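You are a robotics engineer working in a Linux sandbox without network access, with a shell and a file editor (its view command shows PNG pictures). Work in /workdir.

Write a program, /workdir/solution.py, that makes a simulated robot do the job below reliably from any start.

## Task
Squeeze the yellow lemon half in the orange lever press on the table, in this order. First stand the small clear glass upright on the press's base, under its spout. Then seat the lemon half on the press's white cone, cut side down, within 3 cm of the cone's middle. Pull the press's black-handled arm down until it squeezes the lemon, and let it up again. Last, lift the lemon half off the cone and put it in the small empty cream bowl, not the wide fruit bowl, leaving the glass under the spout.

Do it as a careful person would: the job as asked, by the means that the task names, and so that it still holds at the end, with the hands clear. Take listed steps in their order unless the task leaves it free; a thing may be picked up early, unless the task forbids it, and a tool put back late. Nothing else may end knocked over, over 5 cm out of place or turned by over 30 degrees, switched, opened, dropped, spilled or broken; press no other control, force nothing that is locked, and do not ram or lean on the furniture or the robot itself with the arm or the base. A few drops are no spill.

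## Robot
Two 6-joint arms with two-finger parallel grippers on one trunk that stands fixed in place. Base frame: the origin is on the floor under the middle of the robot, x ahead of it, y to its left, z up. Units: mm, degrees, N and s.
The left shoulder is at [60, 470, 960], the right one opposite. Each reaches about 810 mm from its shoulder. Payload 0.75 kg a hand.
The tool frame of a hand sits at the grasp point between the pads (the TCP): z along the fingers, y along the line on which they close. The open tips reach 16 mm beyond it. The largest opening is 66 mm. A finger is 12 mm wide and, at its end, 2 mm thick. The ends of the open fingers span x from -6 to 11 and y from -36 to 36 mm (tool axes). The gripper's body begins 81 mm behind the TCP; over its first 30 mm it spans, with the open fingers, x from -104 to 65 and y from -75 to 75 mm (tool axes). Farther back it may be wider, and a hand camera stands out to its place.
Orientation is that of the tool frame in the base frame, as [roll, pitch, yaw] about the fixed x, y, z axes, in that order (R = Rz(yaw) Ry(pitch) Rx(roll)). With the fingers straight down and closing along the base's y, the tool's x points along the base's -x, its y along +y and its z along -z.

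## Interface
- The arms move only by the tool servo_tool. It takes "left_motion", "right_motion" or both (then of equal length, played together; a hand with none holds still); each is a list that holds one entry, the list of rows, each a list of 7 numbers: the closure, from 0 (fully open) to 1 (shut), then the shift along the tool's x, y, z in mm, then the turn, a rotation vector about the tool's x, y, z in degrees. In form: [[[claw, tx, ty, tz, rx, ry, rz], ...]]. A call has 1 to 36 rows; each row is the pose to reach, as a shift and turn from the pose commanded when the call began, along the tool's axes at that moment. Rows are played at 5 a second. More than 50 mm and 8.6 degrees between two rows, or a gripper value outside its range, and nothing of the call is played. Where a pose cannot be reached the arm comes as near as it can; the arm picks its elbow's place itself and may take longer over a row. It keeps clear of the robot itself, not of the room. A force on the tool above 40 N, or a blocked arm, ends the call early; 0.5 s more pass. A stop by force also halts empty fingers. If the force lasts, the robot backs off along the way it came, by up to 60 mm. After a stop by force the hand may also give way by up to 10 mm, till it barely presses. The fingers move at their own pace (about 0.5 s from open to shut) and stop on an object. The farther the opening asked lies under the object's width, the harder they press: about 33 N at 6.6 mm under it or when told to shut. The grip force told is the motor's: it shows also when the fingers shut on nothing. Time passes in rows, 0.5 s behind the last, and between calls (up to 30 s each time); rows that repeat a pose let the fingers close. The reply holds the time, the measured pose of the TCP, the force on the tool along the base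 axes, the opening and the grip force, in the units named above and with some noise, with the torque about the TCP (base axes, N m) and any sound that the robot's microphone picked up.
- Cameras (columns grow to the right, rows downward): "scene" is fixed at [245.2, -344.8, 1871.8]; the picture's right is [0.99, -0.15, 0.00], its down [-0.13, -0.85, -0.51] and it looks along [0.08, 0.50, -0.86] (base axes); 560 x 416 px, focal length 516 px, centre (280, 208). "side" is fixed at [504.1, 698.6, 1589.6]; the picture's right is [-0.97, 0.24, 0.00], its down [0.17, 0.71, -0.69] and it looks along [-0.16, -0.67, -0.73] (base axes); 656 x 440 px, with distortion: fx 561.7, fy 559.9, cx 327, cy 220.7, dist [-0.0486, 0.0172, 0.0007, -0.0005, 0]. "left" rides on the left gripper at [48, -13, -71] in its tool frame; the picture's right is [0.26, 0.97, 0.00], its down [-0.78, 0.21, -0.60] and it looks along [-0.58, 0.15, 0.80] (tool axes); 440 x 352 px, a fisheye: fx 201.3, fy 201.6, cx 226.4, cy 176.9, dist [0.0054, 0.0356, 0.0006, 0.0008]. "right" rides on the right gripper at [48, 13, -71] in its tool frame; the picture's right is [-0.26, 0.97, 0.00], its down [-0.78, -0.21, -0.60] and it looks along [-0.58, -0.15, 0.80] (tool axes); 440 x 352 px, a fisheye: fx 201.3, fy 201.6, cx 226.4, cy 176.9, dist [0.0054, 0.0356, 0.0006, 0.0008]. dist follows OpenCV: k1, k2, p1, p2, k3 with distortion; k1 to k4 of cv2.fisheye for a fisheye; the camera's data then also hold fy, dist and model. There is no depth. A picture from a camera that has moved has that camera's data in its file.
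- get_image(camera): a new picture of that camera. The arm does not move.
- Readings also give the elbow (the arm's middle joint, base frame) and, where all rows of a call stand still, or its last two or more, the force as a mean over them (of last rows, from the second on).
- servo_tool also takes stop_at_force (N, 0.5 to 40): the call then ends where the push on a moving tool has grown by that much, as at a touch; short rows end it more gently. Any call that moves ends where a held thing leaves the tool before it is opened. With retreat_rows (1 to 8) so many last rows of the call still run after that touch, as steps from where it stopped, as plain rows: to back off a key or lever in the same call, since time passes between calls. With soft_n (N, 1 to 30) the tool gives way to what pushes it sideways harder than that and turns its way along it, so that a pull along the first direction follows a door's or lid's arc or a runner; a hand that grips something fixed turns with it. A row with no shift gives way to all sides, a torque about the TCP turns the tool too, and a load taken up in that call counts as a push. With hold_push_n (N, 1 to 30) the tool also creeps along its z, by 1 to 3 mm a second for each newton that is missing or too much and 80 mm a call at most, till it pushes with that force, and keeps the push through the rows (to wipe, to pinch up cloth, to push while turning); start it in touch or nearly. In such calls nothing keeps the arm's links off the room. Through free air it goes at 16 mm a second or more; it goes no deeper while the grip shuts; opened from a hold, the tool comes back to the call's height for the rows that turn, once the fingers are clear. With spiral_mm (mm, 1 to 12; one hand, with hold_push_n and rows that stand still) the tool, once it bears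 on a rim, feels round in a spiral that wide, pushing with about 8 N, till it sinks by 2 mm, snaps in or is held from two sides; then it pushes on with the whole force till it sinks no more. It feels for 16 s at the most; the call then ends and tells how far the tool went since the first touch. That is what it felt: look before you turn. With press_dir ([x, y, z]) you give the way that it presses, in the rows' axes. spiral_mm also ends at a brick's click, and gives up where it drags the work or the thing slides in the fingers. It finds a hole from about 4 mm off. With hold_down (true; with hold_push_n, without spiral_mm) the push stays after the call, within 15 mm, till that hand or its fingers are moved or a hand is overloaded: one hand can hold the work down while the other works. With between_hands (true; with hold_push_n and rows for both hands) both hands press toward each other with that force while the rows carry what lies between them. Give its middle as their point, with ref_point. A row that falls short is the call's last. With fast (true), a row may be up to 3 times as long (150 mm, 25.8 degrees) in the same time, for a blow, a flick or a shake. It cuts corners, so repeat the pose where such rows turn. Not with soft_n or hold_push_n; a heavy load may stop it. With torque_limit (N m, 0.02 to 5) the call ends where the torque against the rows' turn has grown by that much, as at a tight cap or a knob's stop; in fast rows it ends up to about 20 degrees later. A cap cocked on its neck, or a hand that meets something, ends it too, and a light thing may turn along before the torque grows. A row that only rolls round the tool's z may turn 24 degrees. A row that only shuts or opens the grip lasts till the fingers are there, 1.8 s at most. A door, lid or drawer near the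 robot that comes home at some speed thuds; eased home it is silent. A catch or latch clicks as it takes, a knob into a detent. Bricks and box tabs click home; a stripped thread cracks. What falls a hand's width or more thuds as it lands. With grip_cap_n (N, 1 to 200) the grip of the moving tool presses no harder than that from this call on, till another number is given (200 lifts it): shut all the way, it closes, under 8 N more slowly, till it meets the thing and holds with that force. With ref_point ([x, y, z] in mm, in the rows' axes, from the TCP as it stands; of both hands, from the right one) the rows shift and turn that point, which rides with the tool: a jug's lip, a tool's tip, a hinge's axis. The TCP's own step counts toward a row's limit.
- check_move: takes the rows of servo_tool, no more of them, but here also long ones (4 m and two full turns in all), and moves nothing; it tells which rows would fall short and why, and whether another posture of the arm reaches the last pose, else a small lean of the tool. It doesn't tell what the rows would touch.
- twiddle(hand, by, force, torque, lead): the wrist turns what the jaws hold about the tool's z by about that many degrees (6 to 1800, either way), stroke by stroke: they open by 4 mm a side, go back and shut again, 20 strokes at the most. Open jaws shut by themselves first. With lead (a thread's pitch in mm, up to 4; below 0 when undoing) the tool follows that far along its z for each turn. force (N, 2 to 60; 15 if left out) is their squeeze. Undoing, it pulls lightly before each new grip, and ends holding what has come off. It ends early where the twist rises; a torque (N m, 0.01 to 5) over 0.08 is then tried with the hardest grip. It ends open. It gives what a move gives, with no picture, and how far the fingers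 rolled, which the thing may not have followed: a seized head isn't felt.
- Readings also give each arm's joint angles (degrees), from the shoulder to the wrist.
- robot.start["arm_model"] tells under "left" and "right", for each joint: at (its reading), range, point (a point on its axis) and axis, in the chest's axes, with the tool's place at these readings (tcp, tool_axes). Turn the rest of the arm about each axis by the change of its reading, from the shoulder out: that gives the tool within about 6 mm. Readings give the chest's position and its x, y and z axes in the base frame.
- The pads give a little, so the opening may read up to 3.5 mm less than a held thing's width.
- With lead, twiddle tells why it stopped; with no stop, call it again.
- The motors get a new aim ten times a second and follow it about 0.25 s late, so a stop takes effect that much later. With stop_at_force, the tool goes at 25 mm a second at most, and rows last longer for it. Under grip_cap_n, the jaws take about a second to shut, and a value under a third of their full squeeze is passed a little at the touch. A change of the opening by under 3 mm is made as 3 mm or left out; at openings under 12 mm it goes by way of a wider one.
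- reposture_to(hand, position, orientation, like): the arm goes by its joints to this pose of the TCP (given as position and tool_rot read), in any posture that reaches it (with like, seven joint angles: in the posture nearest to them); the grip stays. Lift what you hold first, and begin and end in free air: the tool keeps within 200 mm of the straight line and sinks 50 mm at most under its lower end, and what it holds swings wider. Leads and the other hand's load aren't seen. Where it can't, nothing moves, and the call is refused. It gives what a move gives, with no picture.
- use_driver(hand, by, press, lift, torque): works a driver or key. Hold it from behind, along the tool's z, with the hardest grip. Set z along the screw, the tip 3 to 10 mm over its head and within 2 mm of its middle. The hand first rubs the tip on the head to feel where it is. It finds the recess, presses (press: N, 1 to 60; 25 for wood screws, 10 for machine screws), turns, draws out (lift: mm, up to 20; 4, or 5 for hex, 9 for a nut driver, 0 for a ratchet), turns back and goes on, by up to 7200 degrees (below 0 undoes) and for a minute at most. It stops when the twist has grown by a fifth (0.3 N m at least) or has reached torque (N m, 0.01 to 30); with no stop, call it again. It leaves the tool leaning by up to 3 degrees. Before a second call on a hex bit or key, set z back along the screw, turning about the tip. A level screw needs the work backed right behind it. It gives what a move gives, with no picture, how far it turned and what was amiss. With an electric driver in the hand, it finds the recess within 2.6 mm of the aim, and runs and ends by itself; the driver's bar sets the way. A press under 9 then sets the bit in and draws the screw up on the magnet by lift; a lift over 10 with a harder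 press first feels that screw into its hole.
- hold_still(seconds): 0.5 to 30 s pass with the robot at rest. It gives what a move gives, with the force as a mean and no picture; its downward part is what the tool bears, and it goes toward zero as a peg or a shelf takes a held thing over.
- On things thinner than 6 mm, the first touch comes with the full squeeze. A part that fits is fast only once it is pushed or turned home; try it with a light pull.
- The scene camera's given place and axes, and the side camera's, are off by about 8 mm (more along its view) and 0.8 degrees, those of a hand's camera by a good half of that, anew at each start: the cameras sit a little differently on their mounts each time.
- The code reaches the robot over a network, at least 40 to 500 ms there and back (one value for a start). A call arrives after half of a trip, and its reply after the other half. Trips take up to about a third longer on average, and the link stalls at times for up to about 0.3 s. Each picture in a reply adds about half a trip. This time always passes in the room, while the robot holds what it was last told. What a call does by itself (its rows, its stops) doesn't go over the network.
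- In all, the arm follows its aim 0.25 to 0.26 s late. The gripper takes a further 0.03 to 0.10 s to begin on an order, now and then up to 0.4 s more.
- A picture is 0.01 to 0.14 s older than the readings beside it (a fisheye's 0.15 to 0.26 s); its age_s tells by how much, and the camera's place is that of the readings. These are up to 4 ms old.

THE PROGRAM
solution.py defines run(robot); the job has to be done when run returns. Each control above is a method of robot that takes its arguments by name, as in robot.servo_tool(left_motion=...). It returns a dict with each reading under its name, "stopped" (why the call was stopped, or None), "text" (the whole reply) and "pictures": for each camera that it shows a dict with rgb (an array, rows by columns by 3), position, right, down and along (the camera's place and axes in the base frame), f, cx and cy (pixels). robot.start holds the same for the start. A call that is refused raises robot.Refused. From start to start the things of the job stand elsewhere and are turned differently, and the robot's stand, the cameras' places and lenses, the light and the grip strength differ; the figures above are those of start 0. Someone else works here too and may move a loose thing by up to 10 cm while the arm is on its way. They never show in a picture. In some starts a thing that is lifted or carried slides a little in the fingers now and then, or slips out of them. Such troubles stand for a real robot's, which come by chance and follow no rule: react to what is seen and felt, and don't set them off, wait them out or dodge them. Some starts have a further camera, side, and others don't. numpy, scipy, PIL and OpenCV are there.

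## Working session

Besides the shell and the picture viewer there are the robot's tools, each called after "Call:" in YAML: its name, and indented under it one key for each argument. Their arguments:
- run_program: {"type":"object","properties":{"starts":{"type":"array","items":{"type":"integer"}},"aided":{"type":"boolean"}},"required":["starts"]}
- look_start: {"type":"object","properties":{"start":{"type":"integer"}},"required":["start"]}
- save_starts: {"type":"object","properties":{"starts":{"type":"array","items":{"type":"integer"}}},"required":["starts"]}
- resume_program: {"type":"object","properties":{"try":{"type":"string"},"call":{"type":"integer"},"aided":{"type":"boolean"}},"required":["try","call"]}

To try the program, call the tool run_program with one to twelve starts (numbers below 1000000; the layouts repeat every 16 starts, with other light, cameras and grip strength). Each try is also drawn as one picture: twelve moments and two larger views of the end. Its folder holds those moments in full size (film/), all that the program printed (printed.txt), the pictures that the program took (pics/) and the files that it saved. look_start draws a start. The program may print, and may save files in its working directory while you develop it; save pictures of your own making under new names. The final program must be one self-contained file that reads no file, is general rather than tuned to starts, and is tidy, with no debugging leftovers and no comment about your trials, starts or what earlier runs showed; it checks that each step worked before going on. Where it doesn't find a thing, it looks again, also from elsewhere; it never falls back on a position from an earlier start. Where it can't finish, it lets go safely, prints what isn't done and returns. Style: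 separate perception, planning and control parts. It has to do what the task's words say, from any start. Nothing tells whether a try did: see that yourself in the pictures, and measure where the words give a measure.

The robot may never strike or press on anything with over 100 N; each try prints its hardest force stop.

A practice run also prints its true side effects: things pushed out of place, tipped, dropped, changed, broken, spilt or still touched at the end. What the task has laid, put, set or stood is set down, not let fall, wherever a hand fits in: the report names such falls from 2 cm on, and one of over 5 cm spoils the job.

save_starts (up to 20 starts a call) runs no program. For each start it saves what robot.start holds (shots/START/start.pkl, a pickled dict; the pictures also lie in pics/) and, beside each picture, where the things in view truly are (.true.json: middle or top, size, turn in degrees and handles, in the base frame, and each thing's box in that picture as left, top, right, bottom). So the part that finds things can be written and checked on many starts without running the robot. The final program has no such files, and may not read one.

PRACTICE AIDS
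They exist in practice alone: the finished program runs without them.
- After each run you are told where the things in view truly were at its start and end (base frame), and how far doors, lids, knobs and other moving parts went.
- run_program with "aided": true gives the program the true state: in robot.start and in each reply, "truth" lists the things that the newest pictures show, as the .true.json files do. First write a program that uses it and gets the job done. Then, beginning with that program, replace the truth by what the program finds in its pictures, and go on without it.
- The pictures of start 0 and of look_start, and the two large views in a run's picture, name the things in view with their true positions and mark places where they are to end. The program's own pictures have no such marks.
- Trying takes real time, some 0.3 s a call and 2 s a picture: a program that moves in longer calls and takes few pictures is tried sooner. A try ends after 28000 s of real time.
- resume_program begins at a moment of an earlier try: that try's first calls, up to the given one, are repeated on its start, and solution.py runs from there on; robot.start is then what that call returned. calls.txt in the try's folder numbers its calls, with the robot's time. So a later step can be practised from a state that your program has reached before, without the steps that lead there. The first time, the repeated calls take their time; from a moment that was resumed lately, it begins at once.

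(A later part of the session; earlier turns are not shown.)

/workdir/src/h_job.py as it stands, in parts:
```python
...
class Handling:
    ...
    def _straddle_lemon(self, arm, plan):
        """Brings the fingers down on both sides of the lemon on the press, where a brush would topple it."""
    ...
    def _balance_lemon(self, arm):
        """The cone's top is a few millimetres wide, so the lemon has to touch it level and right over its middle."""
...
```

```bash
cd /workdir; cat src/d_track.py src/e_plan.py
```

```text
# ======================================================================================
# Perception: what a hand's camera tells
# ======================================================================================

class HandEye:
    """How a hand's camera sits on it, and where the hand truly is at given readings.

    Each joint reads a little wrong, which explains most of the difference.  A nudge of the whole hand takes up
    the rest, and drifts as the arm moves.  A Kalman filter learns both from the views of the press.
    """

    SPREAD = np.array([14.0, 14.0, 3.0, 0.4, 0.4, 0.4, 1.4, 0.5, 0.5, 2.0, 2.0, 2.0])
    DRIFT_AT_REST, DRIFT_ON_A_WAY = np.repeat([0.9, 0.2], 3), np.repeat([2.5, 0.45], 3)

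    def __init__(self, kinematics, read, picture):
        self.kinematics = kinematics
        self.given_mount = read.inverse().then(Camera(picture).pose)
        self.mount_shifts = []
        self.forget()

    def forget(self):
        self.nudge, self.offsets = np.zeros(6), np.zeros(6)
        self.covariance, self.fixed_at = np.diag(self.SPREAD ** 2), None

    @property
    def mount(self):
        return self.given_mount.shifted(np.median(self.mount_shifts or [np.zeros(3)], 0))

    def pose(self, joints):
        return self.kinematics.pose(joints + self.offsets).nudged(self.nudge)

    def joints(self, pose):
        return self.kinematics.joints(pose.nudged(-self.nudge)) - self.offsets

    def _expected(self, joints):
        """How the true pose depends on the nudge and the offsets, and their covariance after the last way."""
        pose, covariance = self.pose(joints), self.covariance.copy()
        slopes = np.c_[np.eye(6), np.transpose([pose.nudge_to(self.pose(joints + step)) for step in np.eye(6)])]
        way = 0.0 if self.fixed_at is None else min(self.pose(self.fixed_at).steps_to(pose, 150, 30), 1.0)
        covariance[:6, :6] += np.diag(self.DRIFT_AT_REST ** 2 + way * self.DRIFT_ON_A_WAY ** 2)
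        return slopes, covariance

    def doubt(self, joints):
        """The covariance of the hand's true pose."""
        slopes, covariance = self._expected(joints)
        return slopes @ covariance @ slopes.T

    def learn(self, joints, seen, seen_doubt):
        """Takes in the true pose that a view has shown."""
        (slopes, covariance), doubt = self._expected(joints), self.doubt(joints)
        gain = covariance @ slopes.T @ np.linalg.inv(doubt)
        self.offsets = self.offsets + gain[6:] @ self.pose(joints).nudge_to(seen)
        self.nudge = self.kinematics.pose(joints + self.offsets).nudge_to(seen)
        self.covariance, self.fixed_at = covariance - gain @ (doubt - seen_doubt) @ gain.T, joints


class HandView:
    """One picture of a hand's camera.  Making it updates what is known of the hand's mount and errors.

    lemon is where the lemon is expected in the tool's frame, or None; it may hide other things.
    """

    SHAPES = {"glass": glass_outline, "lemon": lemon_outline, "bowl": bowl_outline}

    def __init__(self, eye, picture, opening, press, lemon):
        self.eye, self.opening, self.press, self.lemon = eye, opening, press, lemon
        self.picture = Camera(picture)
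        self.read = self.picture.pose.then(eye.given_mount.inverse())
        self.joints = eye.kinematics.joints(self.read)
        if opening > FULL_OPENING - 2 and (lemon is None or np.linalg.norm(lemon.position) > 70):
            self._fit_fingers()
        self.sees_press = self._fit_press()

    @property
    def tool(self):
        return self.eye.pose(self.joints)

    @property
    def camera(self):
        return self.picture.at(self.tool.then(self.eye.mount))

    def _hider(self, press=False, lemon=False):
        """Tells which samples the fingers hide and, if asked, the press and the lemon."""
        mount = self.eye.mount

        def hidden(camera, outline):
            points = mount.outward(camera.pose.inward(outline.points))
            covered = behind_fingers(points, mount.position, self.opening)
            if lemon and self.lemon is not None:
                covered |= behind_lemon(self.lemon.inward(points), self.lemon.inward(mount.position))
            if press:
                covered |= behind_press(self.press.inward(outline.points), self.press.inward(camera.pose.position))
            return covered
        return hidden

    def _fit_fingers(self):
        fingers = finger_outline(self.opening)
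        fit = EdgeFitter(lambda shift: (self.picture.at(self.eye.given_mount.shifted(shift)), fingers),
                         [5, 3, 5]).solve(tries=600)
        if fit.agrees(38, 0.7):
            self.eye.mount_shifts.append(fit.values)

    def _fit_press(self):
        tool, mount, root = self.tool, self.eye.mount, np.linalg.cholesky(self.eye.doubt(self.joints))

        def scene(values):
            camera = self.picture.at(tool.nudged(root @ values).then(mount))
            return camera, outline_at(press_outline, self.press, camera)
        fitter = EdgeFitter(scene, np.ones(6), self._hider(lemon=True))
        fit = fitter.solve(guesses=4, tries=4000)
        if not fit.agrees(40 if self.eye.fixed_at is None else 16, 0.55):
            return False
        fit = fitter.refine(fit.values, exact=True)
        self.eye.learn(self.joints, tool.nudged(root @ fit.values), root @ fit.covariance @ root.T)
        return True

    def locate(self, name, place, spread, strict=False):
        """Where an upright thing near place stands, as this hand has to reach for it; None if it is not there."""
        camera, shape = self.camera, self.SHAPES[name]
        height_spread = 1.5 if self.sees_press else np.sqrt(self.eye.doubt(self.joints)[2, 2])
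        fitter = EdgeFitter(lambda shift: (camera, outline_at(shape, place.shifted(shift), camera)),
                            [spread, spread, height_spread], self._hider(press=True, lemon=name != "lemon"))
        fit = fitter.solve()
        if not fit.agrees(30 if strict else 14, 0.44 if name == "glass" and not strict else 0.55):
            return None
        if name != "glass":
            fit = fitter.refine(fit.values, exact=True)
        self.eye.nudge[2] -= fit.values[2]
        return place.shifted(fit.values * [1, 1, 0])

    def search(self, name, place):
        """Like locate, but also farther away, for a thing that has been moved."""
        found = self.locate(name, place, 10.0)
        if found is None:
            for candidate in Survey(self.camera, self._hider(lemon=name != "lemon")).candidates(name):
                if found is None and candidate.distance(place) < 150:
                    found = self.locate(name, candidate, 12.0)
        return found

    def lemon_pose(self, guesses, shift=3.0, lean=6.0):
        """The place and lean of the lemon, starting from the guess that fits best; None if none does."""
        camera, spin = self.camera, turn((azimuth_of(self.tool.axes[:, 1]) - 90) * UP)
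        shape = functools.partial(lemon_outline, squash=LEMON_SQUASH * (self.opening < 2 * LEMON_RADIUS))

        def moved(guess, values):
            middle = Pose(guess.outward(LEMON_MIDDLE), turn_onto(guess.axes[:, 2]) @ spin)
            return middle.then(Pose(values[:3], turn([*values[3:], 0]))).then(Pose(-LEMON_MIDDLE))

        def attempt(guess):
            fitter = EdgeFitter(lambda values: (camera, outline_at(shape, moved(guess, values), camera)),
                                [shift] * 3 + [lean] * 2, self._hider(press=True))
            return fitter.solve(guesses=2, tries=1000), fitter, guess
        fit, fitter, guess = max(map(attempt, guesses), key=lambda result: result[0].score)
        if not fit.agrees(20, 0.6):
            return None
        pose = moved(guess, fitter.refine(fit.values, exact=True).values)
        return Pose(pose.position, turn_onto(pose.axes[:, 2]))

    def lemon_on_press(self):
        """The lemon on the cone, or leaning in the funnel on whichever side; None if it is on neither."""
        seated = self.lemon_pose([Pose(self.press.outward(CONE_TOP * UP))], lean=3.0)
        if seated is not None:
            return seated
        return self.lemon_pose([Pose(self.press.position + radius * outward + height * UP,
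                                     turn(38 * np.cross(UP, outward)))
                                for radius, height in ((32, 171), (14, 182)) for outward in heading_ring(12)], 6.0, 9.0)

    def cone_top(self):
        """The top of the cone by its white disc alone, which is the most exact from close by; None if it is hidden."""
        camera = self.camera
        fit = EdgeFitter(lambda shift: (camera, outline_at(disc_outline, self.press.shifted(shift), camera)),
                         [1.5] * 3, self._hider(lemon=True)).refine(np.zeros(3), exact=True)
        return self.press.outward(CONE_TOP * UP) + fit.values if fit.agrees(25, 0.55) else None


# ======================================================================================
# Planning: the room that an arm has
# ======================================================================================

@dataclass
class Layout:
    """Where the things are believed to be; glass, lemon and bowl by the middle of their undersides."""
    press: Pose
    glass: Pose = None
    lemon: Pose = None
    bowl: Pose = None
    clutter: np.ndarray = field(default_factory=lambda: np.zeros((0, 2)))
    free_spots: list = field(default_factory=list)

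    @property
    def stand(self):
        return Pose(self.press.outward(STAND))

    @property
    def cone(self):
        return Pose(self.press.outward(CONE_TOP * UP))

    def supported(self, place):
        """Place, upright on the plate or on the table under it."""
        x, y, _ = self.press.inward(place.position)
        on_plate = PLATE_FRONT < x < PLATE_BACK and abs(y) < PLATE_SIDE
        return Pose(np.r_[place.position[:2], TABLE_Z + on_plate * PLATE_TOP])

    @staticmethod
    def on_press(lemon):
        return lemon.position[2] > TABLE_Z + 100

    def seated(self, lemon):
        return lemon is not None and lemon.distance(self.cone) < 8 and lemon.lean < 15

    def lever(self, lean):
        """The lever's frame at a lean from the vertical: origin at the pivot, z along the lever, y along the hinge."""
        return self.press.then(Pose(PIVOT, turn([0, -lean, 0])))


def box_distance(points, low, high):
    beyond = np.maximum(np.subtract(low, points), np.subtract(points, high))
    return np.linalg.norm(np.maximum(beyond, 0), axis=-1) + np.minimum(beyond.max(-1), 0)


def section(points):
    """Radius and height of points about the z axis."""
    return np.stack([np.hypot(points[..., 0], points[..., 1]), points[..., 2]], -1)


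def drum_distance(points, radius, low, high):
    return box_distance(section(points), [-radius, low], [radius, high])


def rod_distance(points, start, end, radius):
    along = end - start
    share = np.clip((points - start) @ along / (along @ along), 0, 1)
    return np.linalg.norm(points - start - share[..., None] * along, axis=-1) - radius


def bowl_distance(points):
    return np.min([rod_distance(section(points), start, end, 2.5) for start, end in zip(BOWL_WALL, BOWL_WALL[1:])], 0)


def cone_distance(points):
    radius, height = np.moveaxis(section(points), -1, 0)
    return np.maximum(0.83 * (height - CONE_TOP) + 0.55 * (radius - 3), radius - DISC_RADIUS)


class Room:
    """Distances to the things of a layout, except those that a move is meant to touch."""

    PLATFORM = [-400.0, -900.0, 785.0], [185.0, 900.0, 835.0]
    CLUTTER_HEIGHT = 42.0
    GLASS_SPARE = 8.0       # the glass is hard to see and easy to tip

    def __init__(self, layout, ignore=()):
        self.layout, self.ignore = layout, ignore
        self.clutter = cKDTree(layout.clutter) if len(layout.clutter) else None

    def distances(self, points, platform_shift=0.0):
        layout = self.layout
        local, lever = layout.press.inward(points), layout.lever(LEVER_REST).inward(points)
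        parts = {
            "table": lambda: points[..., 2] - TABLE_Z,
            "platform": lambda: box_distance(points - platform_shift, *self.PLATFORM),
            "plate": lambda: box_distance(local, [PLATE_FRONT, -PLATE_SIDE, 0], [PLATE_BACK, PLATE_SIDE, PLATE_TOP]),
            "body": lambda: drum_distance(local, 61, 0, FUNNEL_FLOOR),
            "funnel": lambda: box_distance(section(local), [62, FUNNEL_FLOOR], [FUNNEL_RADIUS, FUNNEL_TOP]),
            "cone": lambda: np.maximum(cone_distance(local), FUNNEL_FLOOR - local[..., 2]),
            "spout": lambda: rod_distance(local, SPOUT_ROOT, SPOUT_TIP, 7.5),
            "post": lambda: rod_distance(local, PIVOT * [1, 0, 0], PIVOT, 18),
            "lever": lambda: np.minimum(rod_distance(lever, 0 * UP, LEVER_LENGTH * UP, 11),
                                        box_distance(lever, [-26, -24, 58], [0, 24, 108]))}
        if layout.glass is not None:
            parts["glass"] = lambda: drum_distance(layout.glass.inward(points), GLASS_RIM + self.GLASS_SPARE,
                                                   0, GLASS_HEIGHT + self.GLASS_SPARE)
        if layout.lemon is not None:
            parts["lemon"] = lambda: drum_distance(layout.lemon.inward(points), LEMON_RADIUS, 0, LEMON_HEIGHT)
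        if layout.bowl is not None:
            parts["bowl"] = lambda: bowl_distance(layout.bowl.inward(points))
        return np.min([distance() for name, distance in parts.items() if name not in self.ignore], 0)

    def clutter_distance(self, points):
        above = points[..., 2] - TABLE_Z - self.CLUTTER_HEIGHT
        low = above < 20
        if self.clutter is None or not low.any():
            return np.inf
        return np.min(np.maximum(self.clutter.query(points[low][:, :2])[0] - 5, above[low]))


def box_points(low, high, step):
    """Points on the faces of a box."""
    axes = [np.linspace(a, b, int(np.ceil((b - a) / step)) + 1) for a, b in zip(low, high)]
    points = np.array(list(itertools.product(*axes)))
    return points[np.any((points == low) | (points == high), 1)]


GRIPPER_BODY = np.r_[box_points([-50, -75, -111], [30, 75, -81], 30), box_points([30, -35, -105], [65, 35, -70], 35),
                     box_points([-112, -25, -135], [-50, 25, -93], 22)]


def hand_points(opening):
    """Points on the wedge-shaped fingers and the gripper's body, in the tool's frame."""
    back, across, out, side = (grid.ravel() for grid in np.meshgrid(
        [0.0, 10, 20, 31, 42, 54, 66, 80], [0, 1], [0, 0.5, 1], [-1, 1]))
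    x = np.where(across, 7 + 0.17 * back, -4 - 0.13 * back)
    y = side * (opening / 2 + out * np.minimum(2 + 0.62 * back, 40))
    return np.r_[np.c_[x, y, TIP_REACH - back], GRIPPER_BODY]


def tool_axes(azimuth, tilt):
    """Fingers that lean by tilt from straight down toward azimuth, and close along a level line."""
    return turn([0, 0, azimuth]) @ turn([0, -tilt, 0]) @ np.diag([-1.0, 1.0, -1.0])


def straight_way(poses, step=22.0, swing=5.0):
    """Poses at short steps along the straight lines through the given ones."""
    way = [poses[0]]
    for start, end in zip(poses, poses[1:]):
        count, nudge = int(start.steps_to(end, step, swing)) + 1, start.nudge_to(end)
        way += [start.nudged(nudge * (k + 1) / count) for k in range(count)]
    return way


class Reach:
    """Judges and finds ways for one arm; all poses are true ones."""

    ENOUGH_MARGIN = 14.0

    def __init__(self, eye):
        self.eye, self.kinematics, self.joints, self.pose = eye, eye.kinematics, eye.joints, eye.pose

    def clearance(self, path, room, points):
        """The least distance of the arm from the room and from its clutter, along a path of postures."""
        shift, spots, links = self.eye.nudge[:3], [], []
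        for joints in path:
            pose = self.pose(joints)
            wrist = pose.outward(-self.kinematics.hand * UP)
            spots.append(pose.outward(points))
            links.append(np.r_[np.linspace(pose.outward(-135 * UP), wrist, 3),
                               np.linspace(wrist, self.kinematics.elbow(joints) + shift, 8)])
        spots = np.array(spots)
        return (min(room.distances(spots, shift).min(), room.distances(np.array(links), shift).min() - 37),
                room.clutter_distance(spots))

    def merit(self, poses, room, points, enough_clearance=22.0):
        """How well the arm can follow straight lines through poses, from 0 to 1; below 0 it cannot."""
        if self.kinematics.margin([self.joints(pose) for pose in poses[:1]]) < 0:
            return -1.0
        path = [self.joints(pose) for pose in straight_way(poses, 30.0, 12.0)]
        margin = min(self.kinematics.margin(path) / self.ENOUGH_MARGIN, 1.0)
        if margin < 0:
            return -1.0
        clearance, clutter = self.clearance(path, room, points)
        if clearance < 0:
            return -1.0
        return (min(clearance / enough_clearance, 1.0) ** 0.6 * margin ** 0.3
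                * np.interp(clutter, [-15, 12], [0.4, 1.0]))

    def joint_way(self, postures):
        """Postures at short steps along the lines in joint space through the given ones."""
        way = [postures[0]]
        for start, end in zip(postures, postures[1:]):
            count = int(np.max(np.abs(end - start) / [3.0, 3.0, 4.0, 8.0, 5.0, 8.0])) + 1
            way += list(np.linspace(start, end, count + 1)[1:])
        return way

    def _stopovers(self, pose):
        """Postures above pose and drawn back from it, where a way may turn."""
        inward = unit((self.kinematics.shoulder - pose.position) * [1, 1, 0])
        shifts = [rise * UP + back * way for rise, back, way in (
            (70, 0, inward), (0, 90, inward), (60, 70, -heading(0)), (150, 60, inward), (200, 170, inward))]
        postures = [self.joints(pose.shifted(shift)) for shift in shifts]
        return [joints for joints in postures if self.kinematics.margin(joints) > 0]

    def free_way(self, start, goal, room, points):
        """The shortest way of postures from start to goal that keeps clear of the room, or None."""
        end = self.joints(goal)
        cramped = min(self.clearance([joints], room, points)[0] for joints in (start, end))
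        wanted = min(0.8 * cramped, cramped - 2, 30.0)
        routes = [[start] + leave + arrive + [end]
                  for leave in [[]] + [[joints] for joints in self._stopovers(self.pose(start))]
                  for arrive in [[]] + [[joints] for joints in self._stopovers(goal)]]
        best = -np.inf, None
        for way in sorted(map(self.joint_way, routes), key=len):
            clearance, clutter = self.clearance(way, room, points)
            if clearance >= wanted and clutter > 0:
                return way
            best = max(best, (clearance, way), key=lambda entry: entry[0])
        return best[1] if best[0] > min(cramped - 4, 8.0) else None
```

```bash
cd /workdir; cat src/f_grasp.py; cat dev/dbg.py; ls runs | tail -30
```

```text
# ======================================================================================
# Planning: how to take hold of each thing and where to let it go
# ======================================================================================

PINCH_OPENING = 30.0
DEEP_GRIP = 53.0        # a narrower grip holds the lemon too high on its dome
SEAT_TILTS, ANY_TILTS = (52, 48, 56, 44), (40, 52, 28, 16, 4, 64, 76, -8)
AZIMUTHS = np.arange(-130.0, 131.0, 10.0)
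LEMON_POINTS = np.concatenate([LEMON_RADIUS * np.cos(angle) * heading_ring(16) + LEMON_HEIGHT * np.sin(angle) * UP
                               for angle in (0.0, 0.5, 1.0)])


@dataclass
class Plan:
    """A way of true poses that ends in a grip or a release, and its merit; none is possible below 0."""
    merit: float = -1.0
    grasp: "Grasp" = None
    azimuth: float = 0.0
    way: list = None


def best_plan(plans):
    return max(plans, key=lambda plan: plan.merit, default=Plan())


def forward_of(tool):
    """The level direction in which the fingers lean."""
    return unit(np.cross(tool.axes[:, 1], UP))


def backed(tool, back, rise=0.0):
    return tool.shifted(rise * UP - back * forward_of(tool))


@dataclass
class Grasp:
    """The tool's pose relative to the middle of a thing's underside, for the azimuth 0."""
    tool: Pose

    @staticmethod
    def holding(held):
        """The grasp in which a thing lies at the pose held in the tool's frame."""
        tool = held.inverse()
        return Grasp(Pose(np.zeros(3), turn(-azimuth_of(forward_of(tool)) * UP)).then(tool))

    @property
    def tilt(self):
        return np.degrees(np.arctan2(self.tool.axes[0, 2], -self.tool.axes[2, 2]))

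    def at(self, place, azimuth):
        return place.then(Pose(np.zeros(3), turn(azimuth * UP))).then(self.tool)


def overlook_pose(reach, target, swing=0.0):
    """From where the hand's camera has a wide view around a place on the table."""
    offset = (target - reach.kinematics.shoulder) * [1, 1, 0]
    distance, azimuth = np.linalg.norm(offset), azimuth_of(offset) + swing
    back = max(230.0, distance - 400)
    return Pose(target * [1, 1, 0] + (TABLE_Z + 290) * UP - back * heading(azimuth),
                tool_axes(azimuth, np.degrees(np.arctan2(back + 65, 255)) - 34))


def rim_grasp(tilt, side):
    """A pinch on the glass's wall, with the pads leaning as the wall does."""
    lean = np.degrees(np.arctan2(GLASS_RIM - GLASS_FOOT, GLASS_HEIGHT))
    position = np.array([-4 * np.sin(np.radians(tilt)), side * (GLASS_RIM - 1), GLASS_HEIGHT - 8])
    return Grasp(Pose(position, turn([-side * lean, 0, 0]) @ tool_axes(0, tilt)))


def glass_points(grasp):
    ring = heading_ring(12)
    return grasp.tool.inward(np.concatenate([(GLASS_FOOT + 1 + share * (GLASS_RIM - GLASS_FOOT)) * ring
                                             + share * GLASS_HEIGHT * UP for share in (0, 0.5, 1)]))


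def glass_pick_way(grasp, place, azimuth):
    """From where the hand looks at the glass, by a place right above the rim, to the pinch."""
    pinch = grasp.at(place, azimuth)
    rise = 45 if place.position[2] < TABLE_Z + 5 else 26
    return [backed(pinch, 70, rise + 35), backed(pinch, 12, rise), pinch]


def glass_carry_way(grasp, layout, goal, start, azimuth, lift):
    """From start low over the table to goal, and last down onto it; under the spout it comes in from the front."""
    height = TABLE_Z + lift - goal.position[2]
    lifted = start.shifted((TABLE_Z + lift + grasp.tool.position[2] - start.position[2]) * UP)
    entry = goal.shifted(-42 * layout.press.axes[:, 0] * (goal.position[2] > TABLE_Z + 5))
    return [lifted] + [grasp.at(place.shifted(rise * UP), azimuth)
                       for place, rise in ((entry, height), (entry, 15), (goal, 15), (goal, 0))]


def plan_glass_carry(reach, layout, goal, grasp, start):
    room = Room(layout, ("glass", "table", "plate"))
    points = np.r_[hand_points(4.0), glass_points(grasp)]
    first, best = azimuth_of(forward_of(start)), Plan()
    for azimuth in sorted(AZIMUTHS[np.abs(AZIMUTHS - first) < 75], key=lambda azimuth: abs(azimuth - first)):
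        standing = grasp.at(goal, azimuth)
        leaving = reach.merit([standing, standing.drawn_back(60)], room, hand_points(16.0))
        for lift in (33.0, 54.0):
            liking = (1 - abs(azimuth - first) / 900) * (1 - (lift - 33) / 150)
            if leaving > 0 and leaving * liking > best.merit:
                way = glass_carry_way(grasp, layout, goal, start, azimuth, lift)
                merit = min(leaving, reach.merit(way, room, points)) * liking
                best = best_plan([best, Plan(merit, grasp, azimuth, way)])
    return best


def plan_glass_pick(reach, layout, goal):
    """How to take the glass so that it can be stood at goal."""
    room, points, best = Room(layout, ("glass",)), hand_points(PINCH_OPENING), Plan()
    for tilt, side in itertools.product((38, 46, 30, 22), (-1, 1)):
        grasp = rim_grasp(tilt, side)
        ways = {azimuth: glass_pick_way(grasp, layout.glass, azimuth) for azimuth in AZIMUTHS}
        picks = [Plan(reach.merit(way, room, points), grasp, azimuth, way) for azimuth, way in ways.items()]
        for pick in sorted(picks, key=lambda plan: -plan.merit)[:6]:
            if pick.merit > max(best.merit, 0):
                pick.merit = min(pick.merit, plan_glass_carry(reach, layout, goal, grasp, pick.way[-1]).merit)
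                best = best_plan([best, pick])
    return best


def dome_grasp(tilt, gap):
    """A grip across the lemon's widest part, with the fingertips gap above its cut face."""
    axes = tool_axes(0, tilt)
    lowest_corner = min((axes @ [x, 0.0, TIP_REACH] for x in (-4.0, 7.0)), key=lambda corner: corner[2])
    return Grasp(Pose(np.array([3.0 * np.sin(np.radians(tilt)) / 0.79, 0.0, gap]) - lowest_corner, axes))


def lemon_pick_way(grasp, place, azimuth):
    grip = grasp.at(place, azimuth)
    if Layout.on_press(place):
        over = backed(grip, 0, max(10.0, 17 - grasp.tool.outward(TIP_REACH * UP)[2]))
        return [backed(over, 70, 35), backed(over, 10, 12), over, grip]
    return [backed(grip, 55, 85), backed(grip, 22, 32), grip]


def plan_lemon_pick(reach, layout, tilts, rate_grasp):
    """How to take the lemon, with one of the tilts to its own axis; rate_grasp(grasp) rates what comes after."""
    room, points, best = Room(layout, ("lemon", "table", "cone")), hand_points(FULL_OPENING), Plan()
    on_press = layout.on_press(layout.lemon)
    gap = -4.0 if layout.seated(layout.lemon) else 3.5 if on_press else 1.5
    for grasp in (dome_grasp(tilt, gap) for tilt in tilts if on_press or tilt <= 56):
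        picks = []
        for azimuth in np.arange(-135.0, 136.0, 5.0):
            way = lemon_pick_way(grasp, layout.lemon, azimuth)
            slant = abs(way[-1].axes[2, 1])
            if slant < 0.3:
                merit = reach.merit(way, room, points, 9.0 if on_press else 22.0) * (1 - slant)
                picks.append(Plan(merit, grasp, azimuth, way))
        pick = best_plan(picks)
        if pick.merit > max(best.merit, 0):
            pick.merit = min(pick.merit, rate_grasp(grasp))
            best = best_plan([best, pick])
    return best


def plan_lemon_seat(reach, layout, grasp):
    room, points = Room(layout, ("lemon", "cone", "funnel", "body")), hand_points(FULL_OPENING)
    seats = {azimuth: grasp.at(layout.cone, azimuth) for azimuth in AZIMUTHS}
    ways = {azimuth: [backed(seat, 75, 40), backed(seat, 8, 16), seat] for azimuth, seat in seats.items()}
    straight = azimuth_of(layout.cone.position - reach.kinematics.shoulder)
    return best_plan(Plan(reach.merit(way, room, points) * (1 - abs(azimuth - straight) / 400), grasp, azimuth, way)
                     for azimuth, way in ways.items())


def lowest_release(grasp, tilt, in_bowl):
    """The tool at a tilt, as low as it can hold the lemon over a place, and how far the lemon then still sinks."""
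    leaning = turn([0, grasp.tilt - tilt, 0])
    lemon = Pose(LEMON_MIDDLE - leaning @ LEMON_MIDDLE, leaning)
    tool = lemon.then(grasp.tool)
    solids = (lemon.outward(LEMON_POINTS), 0.5), (tool.outward(hand_points(FULL_OPENING)), 3.0)
    distance = bowl_distance if in_bowl else lambda points: points[:, 2]
    height = 70.0
    while all(distance(points + (height - 1) * UP).min() >= spare for points, spare in solids):
        height -= 1
    return Grasp(tool.shifted(height * UP)), height - in_bowl * (BOWL_FLOOR + 1)


def plan_lemon_lay(reach, layout, goal, grasp):
    """How to lay the lemon down at goal, which is the bowl or a spot on the table."""
    room, points, plans = Room(layout, ("lemon", "table", "bowl")), hand_points(FULL_OPENING), []
    for tilt in np.arange(0.0, 56.0, 5.0):
        release, drop = lowest_release(grasp, tilt, goal is layout.bowl)
        if abs(grasp.tilt - tilt) > 42 or drop > 30:
            continue
        plans.append((np.interp(drop, [0, 18, 22, 30], [1.0, 0.85, 0.4, 0.1]), release))
    best, straight = Plan(), azimuth_of(goal.position - reach.kinematics.shoulder)
    for (liking, release), swing in itertools.product(sorted(plans, key=lambda plan: -plan[0]), range(0, 91, 15)):
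        for azimuth in {straight - swing, straight + swing}:
            if liking * (1 - swing / 600) > best.merit:
                way = lemon_lay_way(release, goal, azimuth)
                merit = reach.merit(way, room, points) * liking * (1 - swing / 600)
                best = best_plan([best, Plan(merit, release, azimuth, way)])
    return best


def lemon_lay_way(release, goal, azimuth):
    """It begins to one side of the goal, where the lemon does not hide it from the camera."""
    down = release.at(goal, azimuth)
    return [backed(down, 45, 125).shifted(95 * heading(azimuth - 90)), backed(down, 0, 65), down]


def handle_grip(swing, slant, flip):
    """The tool's pose on the handle in the lever's frame; it comes from the side, swung to the front and slanted up."""
    along = turn(swing * UP) @ turn([slant, 0, 0]) @ [0.0, -1.0, 0.0]
    closing = flip * unit(np.cross(UP, along))
    return Pose(HANDLE_AT * UP + 6 * along, np.c_[np.cross(closing, along), closing, along])


def plan_lever(reach, layout):
    """The grip on the handle with which the arm can follow the whole stroke."""
    room, points, plans = Room(layout, ("lever",)), hand_points(FULL_OPENING), []
    for option in itertools.product(np.arange(0, 61, 10), np.arange(0, 51, 10), (-1, 1)):
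        grip = handle_grip(*option)
        stroke = [layout.lever(lean).then(grip) for lean in np.linspace(LEVER_REST, 92.0, 7)]
        way = [stroke[0].drawn_back(65), stroke[0]]
        plans.append(Plan(reach.merit(way + stroke[1:], room, points), Grasp(grip), way=way))
    return best_plan(plans)


def spots_by_liking(layout):
    """Free spots on the table, the nearest to the plate's front corner first."""
    room, corner = Room(layout, ("table",)), Pose(layout.press.outward([PLATE_FRONT - 40, -PLATE_SIDE - 30, 0]))
    spots = [spot for spot in layout.free_spots if room.distances(spot.position[None] + 15 * UP)[0] > 55]
    return sorted(spots, key=corner.distance)


def spot_for_lemon(reach, layout):
    """A free spot from which the arm can well take the lemon to seat it."""
    best = 0.0, None
    for spot in spots_by_liking(layout)[:40]:
        merit = plan_lemon_pick(reach, replace(layout, lemon=spot), SEAT_TILTS[1:2], lambda _: 1.0).merit
        best = max(best, (merit, spot), key=lambda entry: entry[0])
        if merit > 0.75:
            break
    return best[1]




# ---------------------------------------------------------------- development only
import pickle, time as _time, traceback as _tb, builtins as _bi
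np.set_printoptions(precision=1, suppress=True, linewidth=220)
LOG = []; TXT = []; SPY = []
def D(*a): TXT.append(' '.join(map(str, a)))
def print(*a, **k): D('PRINT', *a); _bi.print(*a, **k)
def _flush():
    pickle.dump(LOG, open('log.pkl', 'wb')); open('dbg.txt', 'w').write('\n'.join(TXT) + '\n')
def _rec(self, f):
    cam, o = self.scene(f.values)
    if LOG: LOG[-1].setdefault('fits', []).append((cam.project(o.points).astype(np.float32), f.shown, f.matched, f.values))
    return f
_solve = EdgeFitter.solve; _refine = EdgeFitter.refine
EdgeFitter.solve = lambda self, *a, **k: _rec(self, _solve(self, *a, **k))
def _refine2(self, v, exact=False):
    f = _refine(self, v, exact)
    if exact and LOG:
        if np.any(v) and LOG[-1].get('fits'): LOG[-1]['coarse'] = LOG[-1]['fits'].pop()
        _rec(self, f)
    return f
EdgeFitter.refine = _refine2
def _cnt():
    f = LOG[-1]['fits'][-1]; return f'{f[2].sum()}/{f[1].sum()}'
class Spy:
    def __init__(s, r): s.r = r; s.start = r.start; s.Refused = r.Refused; s.truth = {}; s.n = 0; s.last = r.start; s._t(r.start); SPY.append(s)
    def _t(s, rep):
        tr = rep.get('truth'); s.fresh = set()
        for t in (tr['things'] if isinstance(tr, dict) else tr) if tr else []: s.truth[t['name']] = t; s.fresh.add(t['name'])
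    def servo_tool(s, **k):
        rep = s.r.servo_tool(**k); s.n += 1; s.last = rep
        h = 'left' if 'left_motion' in k else 'right'
        LOG.append(dict(n=s.n, kind='move', args=k, read={a: b for a, b in rep.items() if a not in ('pictures', 'truth')}))
        extra = ' '.join(l for l in rep['text'].split('\n') if not l.startswith(('left_', 'right_', 'chest', 'clock', 'left joints', 'right joints')))
        who = [f.name for f in _tb.extract_stack() if f.name not in ('_send', 'follow', 'servo_tool')][-2:]
        D(f"  #{s.n} t={rep['clock']} {h[0]} {'.'.join(who)} r{len(k[h+'_motion'][0])} p={rep[h+'_position']} F={rep[h+'_wrist_force']} w={rep[h+'_grip_width']} gf={rep[h+'_grip_force']}", ('STOP ' + str(rep['stopped'])) if rep['stopped'] else '', ('EXTRA ' + extra[:200]) if extra.strip() else '')
        return rep
    def get_image(s, **k):
        rep = s.r.get_image(**k); s.n += 1; s._t(rep)
        LOG.append(dict(n=s.n, kind='pic', cam=k['camera'], pic=rep['pictures'][k['camera']], truth=dict(s.truth), fresh=set(s.fresh), read={a: b for a, b in s.last.items() if a not in ('pictures', 'truth', 'text')}))
        if k['camera'] not in ('left', 'right'): D(f"  #{s.n} picture {k['camera']}")
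        return rep
    def __getattr__(s, a): return getattr(s.r, a)
def _true_press():
    T = SPY[0].truth
    if 'citrus press arm' not in T or 'juice spout stand' not in T: return None
    pv = np.array(T['citrus press arm']['pivot'][:2]); st = np.array(T['juice spout stand']['top'][:2]); u = unit(pv - st)
    return Pose(np.r_[(pv - 82 * u + st + 117 * u) / 2, 745.], turn(azimuth_of(u) * UP))
_N = dict(glass=('juice glass', 45), lemon=('lemon half', 18), bowl=('dessert bowl', 25.7))
def _vs(view, name, p):
    P = _true_press(); n, h = _N[name]; t = SPY[0].truth.get(n)
    if P is None or t is None: return ''
    s = f"| true{'' if n in SPY[0].fresh else '(old)'} {t['centre']} tilt {t['tilt']}"
    if p is not None: s += f" err {P.then(view.press.inverse()).outward(p.outward(h * UP)) - t['centre']}"
    return s
_hv = HandView.__init__
def _hv2(self, eye, picture, opening, press, lemon):
    LOG[-1]['state'] = dict(nudge=eye.nudge.copy(), offsets=eye.offsets.copy(), cov=eye.covariance.copy(), shifts=list(eye.mount_shifts), fixed=eye.fixed_at, opening=opening, press=(press.position, press.axes), given=(eye.given_mount.position, eye.given_mount.axes), lemon=lemon and (lemon.position, lemon.axes))
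    e0 = copy.copy(eye); e0.nudge = eye.nudge.copy()
    _hv(self, eye, picture, opening, press, lemon); T = SPY[0].truth; LOG[-1]['tool'] = (self.tool.position, self.tool.axes)
    D(f"  #{LOG[-1]['n']} view press={self.sees_press} {_cnt()} new={e0.pose(self.joints).nudge_to(self.tool)} tool={self.tool.position}", *([f"G{T['juice glass']['centre']}/{T['juice glass']['tilt']}"] if opening < 15 and 'juice glass' in T else []))
HandView.__init__ = _hv2
_loc = HandView.locate
def _loc2(self, name, place, *a, **k):
    r = _loc(self, name, place, *a, **k)
    D(f"     locate {name} {_cnt()} shift={LOG[-1]['fits'][-1][3]} -> {r and r.position}", _vs(self, name, r)); return r
HandView.locate = _loc2
_lp = HandView.lemon_pose
def _lp2(self, guesses, *a, **k):
    n = len(LOG[-1].get('fits', [])); r = _lp(self, guesses, *a, **k); fw = forward_of(self.tool); lf = np.cross(UP, fw)
    if len(guesses) > 1: LOG[-1]['fits'][n:] = LOG[-1]['fits'][-1:]
    o = ''
    if r is not None:
        d = r.outward(LEMON_MIDDLE) - self.press.outward(CONE_TOP * UP + LEMON_MIDDLE)
        o = f"held {self.tool.inward(r.position)} lean f/l {np.degrees(np.arcsin([r.axes[:,2] @ fw, r.axes[:,2] @ lf]))} vs cone f/l/u {np.array([d @ fw, d @ lf, d[2]])}"
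        LOG[-1]['lemon'] = (r.position, r.axes, fw)
    D(f"     lemon_pose x{len(guesses)} {_cnt()}", o or 'None', _vs(self, 'lemon', r)); return r
HandView.lemon_pose = _lp2
_ct = HandView.cone_top
def _ct2(self):
    r = _ct(self); fw = forward_of(self.tool); d = LOG[-1]['fits'][-1][3]; LOG[-1]['cone'] = r
    D(f"     cone_top {_cnt()} f/l/u {np.array([d @ fw, d @ np.cross(UP, fw), d[2]])}", 'None' if r is None else ''); return r
HandView.cone_top = _ct2
def _wrap_plan(n):
    f = globals()[n]
    def g(*a, **k):
        r = f(*a, **k)
        if sum(x.name == 'g' for x in _tb.extract_stack()) == 1: D(f"PLAN {n} {r.merit:.2f}", *([f"tilt {r.grasp.tilt:.0f} y {r.grasp.tool.position[1]:.0f} az {r.azimuth:.0f}"] if r.grasp else []))
        return r
    globals()[n] = g
for _n in ('plan_glass_pick', 'plan_glass_carry', 'plan_lemon_pick', 'plan_lemon_seat', 'plan_lemon_lay', 'plan_lever'): _wrap_plan(_n)
def _wrap_step(c, n):
    f = getattr(c, n)
    def h(self, *a, **k):
        D('STEP', n, *[x for x in a if isinstance(x, str)]); LOG and LOG[-1].setdefault('steps', []).append(n)
        r = f(self, *a, **k); L = self.layout
        D('END', n, r, *([f'{x} {getattr(L, x) and getattr(L, x).position}' for x in ('press', 'glass', 'lemon', 'bowl')] if L else [])); return r
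    h.__name__ = n; setattr(c, n, h)
for _n in ('look_around', 'stand_glass', 'seat_lemon', 'squeeze_lemon', 'bowl_lemon', '_shift_lemon', 'keep_glass_under_spout'): _wrap_step(Job, _n)
_wrap_step(Lookout, 'find_again'); _wrap_step(Handling, '_stroke')
_run = run
def run(robot):
    try: _run(Spy(robot))
    except Exception: D(_tb.format_exc()); raise
    finally: _flush(); _bi.print('cpu', round(_time.process_time()), 'calls', len(LOG))
011_start1
012_start1
013_start1
013_start10
013_start3
013_start4
014_start0
014_start11
014_start12
014_start14
014_start15
014_start2
014_start3
014_start5
014_start6
014_start7
014_start8
014_start9
015_start16
015_start17
015_start20
015_start22
015_start23
015_start25
015_start26
015_start27
015_start28
015_start29
015_start30
015_start31
```

```bash
cd /workdir; for d in runs/014_start* runs/015_start*; do echo -n "$d ease: "; grep -c "_balance_lemon.ease_to" $d/dbg.txt | tr '\n' ' '; grep -c "_balance_lemon.nod" $d/dbg.txt | tr '\n' ' '; grep -c "_straddle_lemon.ease_to" $d/dbg.txt| tr '\n' ' '; grep PRINT $d/dbg.txt | tr '\n' ';'; echo; done; grep -n -A150 "_balance_lemon" runs/015_start23/dbg.txt | grep -E "ease_to|nod|lemon_pose|cone_top" | cut -c1-190 | head -80
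```

```text
runs/014_start0 ease: 7 1 2 
runs/014_start11 ease: 6 1 5 
runs/014_start12 ease: 11 3 7 
runs/014_start14 ease: 4 1 1 
runs/014_start15 ease: 4 2 3 
runs/014_start2 ease: 3 1 1 
runs/014_start3 ease: 4 1 2 
runs/014_start5 ease: 2 1 1 
runs/014_start6 ease: 6 1 3 
runs/014_start7 ease: 0 0 0 PRINT seat_lemon: the left arm was stopped: stopped in row 8 (left hand): the force on the tool passed its limit at 40 N (the readings are from after the stop); the commanded pose is now the measured one;PRINT seat_lemon: the press is not where it was;PRINT seat_lemon: the left arm was stopped: stopped in row 4 (left hand): the held thing left the tool; the commanded pose is now the measured one;PRINT seat_lemon: the lemon was not found;PRINT seat_lemon: the lemon was not found;PRINT seat_lemon: the lemon was not found;PRINT Not done: seat the lemon half on the cone; squeeze the lemon half; put the lemon half in the small bowl (the lemon was not found).;
runs/014_start8 ease: 5 2 2 
runs/014_start9 ease: 6 1 1 PRINT seat_lemon: the press is not where it was;PRINT seat_lemon: the press is not where it was;
runs/015_start16 ease: 3 2 1 PRINT look_around: the bowl is not where it was;
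runs/015_start17 ease: 3 1 1 
runs/015_start20 ease: 11 1 3 
runs/015_start22 ease: 7 1 3 
runs/015_start23 ease: 30 1 2 PRINT seat_lemon: the lemon could not be centred on the cone;
runs/015_start25 ease: 5 1 2 
runs/015_start26 ease: 3 1 1 
runs/015_start27 ease: 7 2 1 PRINT stand_glass: the left arm was stopped: stopped in row 8 (left hand): the held thing left the tool; the commanded pose is now the measured one;PRINT stand_glass: the glass is not where it was;
runs/015_start28 ease: 6 1 3 
runs/015_start29 ease: 5 2 2 
runs/015_start30 ease: 3 1 2 
runs/015_start31 ease: 3 1 3 
116:  #68 t=184.0 l _balance_lemon.ease_to r10 p=[481.1, 191.0, 956.0] F=[-1.0, 2.3, 4.6] w=54.5 gf=17.2  
118-     lemon_pose x1 46/50 held [16.1  0.  15.2] lean f/l [0.1 0. ] vs cone f/l/u [-1.8 -2.  -0.1] | true [488.0, 198.0, 951.0] tilt 0 err [ 0.2 -0.  -0.1]
119-     cone_top 57/57 f/l/u [ 0.1  0.  -0. ] 
120:  #70 t=187.8 l _balance_lemon.ease_to r10 p=[481.1, 194.5, 957.1] F=[-5.7, 6.9, 0.5] w=54.1 gf=19.2  
122-     lemon_pose x1 46/49 held [16.1 -0.  15.3] lean f/l [0.6 0.2] vs cone f/l/u [-1.8  1.4  0.6] | true [488.0, 201.0, 952.0] tilt 1 err [ 0.3  0.4 -0.4]
123-     cone_top 57/57 f/l/u [ 0.1 -0.  -0. ] 
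124:  #72 t=191.8 l _balance_lemon.ease_to r10 p=[481.7, 193.1, 956.3] F=[-5.0, 6.5, 1.0] w=54.1 gf=19.4  
126-     lemon_pose x1 45/49 held [16.2 -0.1 15.1] lean f/l [ 0.2 -0. ] vs cone f/l/u [-1.3  0.1  0.1] | true [489.0, 200.0, 951.0] tilt 0 err [-0.3  0.1  0.1]
127-     cone_top 57/57 f/l/u [0. 0. 0.] 
128:  #74 t=195.7 l _balance_lemon.ease_to r10 p=[483.1, 192.2, 961.1] F=[-1.9, 3.0, 2.0] w=54.1 gf=19.6  
130-     lemon_pose x1 47/49 held [16.1 -0.  15.4] lean f/l [-0.3  0.1] vs cone f/l/u [ 0.2 -0.8  4.4] | true [490.0, 199.0, 955.0] tilt 0 err [0.2 0.2 0.4]
131-     cone_top 58/58 f/l/u [0. 0. 0.] 
132:  #76 t=199.6 l _balance_lemon.ease_to r10 p=[481.7, 192.8, 959.1] F=[-5.6, 3.8, 1.1] w=54.1 gf=19.1  
134-     lemon_pose x1 46/49 held [16.2 -0.1 15.3] lean f/l [-0.   0.1] vs cone f/l/u [-1.3 -0.2  2.5] | true [489.0, 200.0, 953.0] tilt 0 err [-0.3 -0.2  0.5]
135-     cone_top 57/57 f/l/u [0.1 0.  0. ] 
136:  #78 t=203.5 l _balance_lemon.ease_to r10 p=[484.6, 193.6, 960.3] F=[-2.4, 2.7, 1.8] w=54.1 gf=19.0  
138-     lemon_pose x1 46/49 held [16.3 -0.1 15.2] lean f/l [-0.1  0.2] vs cone f/l/u [1.6 0.5 3.6] | true [492.0, 200.0, 955.0] tilt 0 err [-0.4  0.5 -0.4]
139-     cone_top 57/57 f/l/u [ 0.1  0.  -0.1] 
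140:  #80 t=207.4 l _balance_lemon.ease_to r10 p=[481.8, 193.4, 959.4] F=[-4.3, 3.3, 2.4] w=54.1 gf=19.6  
142-     lemon_pose x1 44/49 held [16.3 -0.1 15.2] lean f/l [ 0.1 -0.1] vs cone f/l/u [-1.1  0.3  2.8] | true [489.0, 200.0, 954.0] tilt 0 err [-0.1  0.3 -0.2]
143-     cone_top 57/57 f/l/u [ 0.1  0.  -0. ] 
144:  #82 t=211.3 l _balance_lemon.ease_to r10 p=[482.7, 194.1, 958.8] F=[-4.0, 6.1, 2.3] w=54.1 gf=19.1  
146-     lemon_pose x1 45/49 held [16.4 -0.2 15.1] lean f/l [-0.   0.1] vs cone f/l/u [-0.3  1.   2.5] | true [490.0, 201.0, 954.0] tilt 0 err [-0.3 -0.  -0.5]
147-     cone_top 57/57 f/l/u [ 0.1  0.  -0. ] 
148:  #84 t=215.3 l _balance_lemon.ease_to r10 p=[484.9, 192.7, 960.0] F=[-1.4, 1.0, 2.9] w=54.1 gf=19.2  
150-     lemon_pose x1 45/49 held [16.3 -0.1 15.3] lean f/l [-0.2 -0.2] vs cone f/l/u [ 1.6 -0.5  3.4] | true [491.0, 199.0, 954.0] tilt 0 err [0.6 0.5 0.4]
151-     cone_top 58/58 f/l/u [ 0.1  0.  -0. ] 
152:  #86 t=219.3 l _balance_lemon.ease_to r10 p=[483.9, 192.3, 960.9] F=[-4.0, 4.7, 2.5] w=54.1 gf=19.4  
154-     lemon_pose x1 46/49 held [16.3 -0.1 15.2] lean f/l [0.1 0.1] vs cone f/l/u [ 0.6 -0.8  4.1] | true [491.0, 199.0, 955.0] tilt 0 err [-0.4  0.2  0.1]
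155-     cone_top 58/58 f/l/u [0. 0. 0.] 
156:  #88 t=223.1 l _balance_lemon.ease_to r10 p=[482.4, 191.7, 960.3] F=[-5.5, 4.6, 1.3] w=54.1 gf=18.9  
158-     lemon_pose x1 46/49 held [16.2 -0.1 15.3] lean f/l [ 0. -0.] vs cone f/l/u [-0.6 -1.5  3.6] | true [489.0, 198.0, 955.0] tilt 0 err [ 0.4  0.5 -0.4]
159-     cone_top 58/58 f/l/u [0. 0. 0.] 
160:  #90 t=227.2 l _balance_lemon.ease_to r10 p=[483.5, 194.5, 958.8] F=[0.6, -0.5, 4.0] w=54.1 gf=18.9  
162-     lemon_pose x1 45/49 held [16.3 -0.1 15.2] lean f/l [-0.3 -0. ] vs cone f/l/u [1.3 1.6 3. ] | true [491.0, 201.0, 954.0] tilt 0 err [0.2 0.6 0. ]
163-     cone_top 57/57 f/l/u [ 0.1  0.  -0. ] 
164:  #92 t=231.0 l _balance_lemon.ease_to r10 p=[482.1, 192.7, 957.6] F=[-5.2, 4.7, 0.7] w=54.1 gf=19.1  
166-     lemon_pose x1 46/50 held [16.4  0.  15.3] lean f/l [0.4 0. ] vs cone f/l/u [-1.2 -0.3  0.9] | true [489.0, 199.0, 952.0] tilt 0 err [-0.2  0.6 -0.1]
167-     cone_top 57/57 f/l/u [-0.  0.  0.] 
168:  #94 t=235.1 l _balance_lemon.ease_to r10 p=[483.4, 193.9, 960.0] F=[-2.3, 3.1, 2.6] w=54.1 gf=19.6  
170-     lemon_pose x1 47/49 held [16.3 -0.1 15.2] lean f/l [-0.3  0.1] vs cone f/l/u [1.  0.8 4. ] | true [491.0, 201.0, 955.0] tilt 0 err [ 0.  -0.2  0. ]
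171-     cone_top 57/57 f/l/u [ 0.1  0.  -0. ] 
172:  #96 t=238.8 l _balance_lemon.ease_to r10 p=[481.6, 193.5, 958.5] F=[-4.3, 5.7, 3.0] w=54.1 gf=19.2  
174-     lemon_pose x1 46/50 held [16.2  0.  15.4] lean f/l [-0.2 -0.1] vs cone f/l/u [-1.1  0.4  1.9] | true [489.0, 200.0, 953.0] tilt 0 err [-0.1  0.4 -0.1]
175-     cone_top 57/57 f/l/u [ 0.1  0.  -0. ] 
176:  #98 t=242.7 l _balance_lemon.ease_to r10 p=[484.4, 193.2, 961.6] F=[1.8, -0.7, 5.5] w=54.1 gf=19.4  
178-     lemon_pose x1 45/49 held [16.3 -0.1 15.4] lean f/l [-0.3  0. ] vs cone f/l/u [1.5 0.  5. ] | true [491.0, 200.0, 956.0] tilt 0 err [ 0.5  0.  -0. ]
179-     cone_top 57/57 f/l/u [ 0.  0. -0.] 
180:  #100 t=246.6 l _balance_lemon.ease_to r10 p=[479.7, 193.0, 958.0] F=[-5.3, 6.2, 0.3] w=54.1 gf=18.9  
182-     lemon_pose x1 46/49 held [16.3 -0.1 15.4] lean f/l [ 0.3 -0. ] vs cone f/l/u [-3.6  0.1  1.1] | true [486.0, 200.0, 952.0] tilt 1 err [0.4 0.1 0.1]
183-     cone_top 56/56 f/l/u [ 0.1  0.  -0. ] 
184:  #102 t=250.5 l _balance_lemon.ease_to r10 p=[484.4, 192.7, 959.6] F=[-4.2, 6.7, 0.3] w=54.1 gf=19.6  
186-     lemon_pose x1 45/49 held [16.3 -0.1 15.3] lean f/l [-0.1 -0.1] vs cone f/l/u [ 1.2 -0.5  2.9] | true [491.0, 200.0, 954.0] tilt 0 err [ 0.2 -0.5 -0.1]
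187-     cone_top 58/58 f/l/u [ 0.1  0.  -0. ] 
188:  #104 t=254.3 l _balance_lemon.ease_to r10 p=[483.5, 191.7, 958.6] F=[-7.5, 7.2, -0.6] w=54.1 gf=19.1  
190-     lemon_pose x1 45/49 held [16.5 -0.  15.3] lean f/l [ 0.7 -0.2] vs cone f/l/u [ 0.1 -1.3  1.7] | true [490.0, 199.0, 953.0] tilt 1 err [ 0.2 -0.3 -0.3]
191-     cone_top 58/58 f/l/u [ 0.1  0.  -0. ] 
192:  #106 t=258.3 l _balance_lemon.ease_to r10 p=[483.9, 194.3, 960.0] F=[-4.9, 5.7, 2.5] w=54.1 gf=19.8  
194-     lemon_pose x1 47/49 held [16.4 -0.1 15.3] lean f/l [-0.5  0.2] vs cone f/l/u [0.9 1.1 3.8] | true [491.0, 201.0, 955.0] tilt 0 err [-0.1  0.1 -0.2]
195-     cone_top 57/57 f/l/u [ 0.  0. -0.] 
196:  #108 t=262.3 l _balance_lemon.ease_to r10 p=[482.1, 190.5, 958.9] F=[-7.4, 8.0, -0.2] w=54.1 gf=19.1  
198-     lemon_pose x1 44/50 held [16.4  0.1 15.5] lean f/l [ 0.1 -0.2] vs cone f/l/u [-1.  -2.5  2.1] | true [489.0, 197.0, 953.0] tilt 1 err [-0.   0.5  0.1]
199-     cone_top 58/58 f/l/u [ 0.1  0.  -0. ] 
200:  #110 t=266.3 l _balance_lemon.ease_to r10 p=[485.2, 195.5, 961.4] F=[-2.8, 4.3, 0.8] w=54.1 gf=19.3  
207-     lemon_pose x1 45/49 held [16.2 -0.2 15.7] lean f/l [-0.8  0.9] vs cone f/l/u [-75.1  -0.5  42.5] | true [415.0, 199.0, 994.0] tilt 1 err [-0.1  0.2 -0.5]
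210-     lemon_pose x1 46/49 held [16.3 -0.1 15.5] lean f/l [ 0.2 -0.1] vs cone f/l/u [ 0.1 -0.3 15.1] | true [490.0, 200.0, 966.0] tilt 1 err [ 0.1 -0.3  0.1]
211-     cone_top 64/64 f/l/u [ 0.1  0.  -0. ] 
212:  #116 t=277.7 l _balance_lemon.ease_to r10 p=[483.4, 194.9, 959.3] F=[-3.9, 4.0, 1.6] w=54.1 gf=19.3  
214-     lemon_pose x1 43/50 held [16.4  0.1 15.5] lean f/l [ 0.4 -0.4] vs cone f/l/u [0.  2.  2.2] | true [490.0, 202.0, 953.0] tilt 1 err [ 0.  -0.   0.2]
215-     cone_top 57/57 f/l/u [ 0.1  0.  -0.1] 
216:  #118 t=281.7 l _balance_lemon.ease_to r10 p=[484.0, 193.8, 959.3] F=[-0.7, 1.8, 3.8] w=54.1 gf=18.5  
218-     lemon_pose x1 45/49 held [16.5 -0.1 15.2] lean f/l [-0.3  0.1] vs cone f/l/u [0.8 0.8 2.7] | true [491.0, 201.0, 954.0] tilt 0 err [-0.2 -0.2 -0.3]
219-     cone_top 57/57 f/l/u [ 0.  0. -0.] 
220:  #120 t=285.7 l _balance_lemon.ease_to r10 p=[483.2, 193.7, 958.0] F=[-4.1, 4.8, 1.3] w=54.1 gf=18.8  
222-     lemon_pose x1 44/49 held [16.5 -0.1 15.4] lean f/l [ 0.4 -0.4] vs cone f/l/u [0.1 0.8 1.1] | true [490.0, 201.0, 952.0] tilt 1 err [ 0.1 -0.2  0.1]
223-     cone_top 57/57 f/l/u [ 0.1  0.  -0. ] 
224:  #122 t=289.5 l _balance_lemon.ease_to r10 p=[481.4, 191.9, 959.2] F=[-6.2, 4.9, -0.1] w=54.1 gf=19.1  
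226-     lemon_pose x1 42/50 held [16.5  0.  15.4] lean f/l [ 0.4 -0.1] vs cone f/l/u [-1.8 -1.2  2.1] | true [488.0, 199.0, 953.0] tilt 1 err [ 0.2 -0.2  0.1]
227-     cone_top 58/58 f/l/u [ 0.1  0.  -0. ] 
228:  #124 t=293.5 l _balance_lemon.ease_to r10 p=[484.3, 194.5, 960.2] F=[-2.2, 3.3, 1.9] w=54.1 gf=18.4  
```

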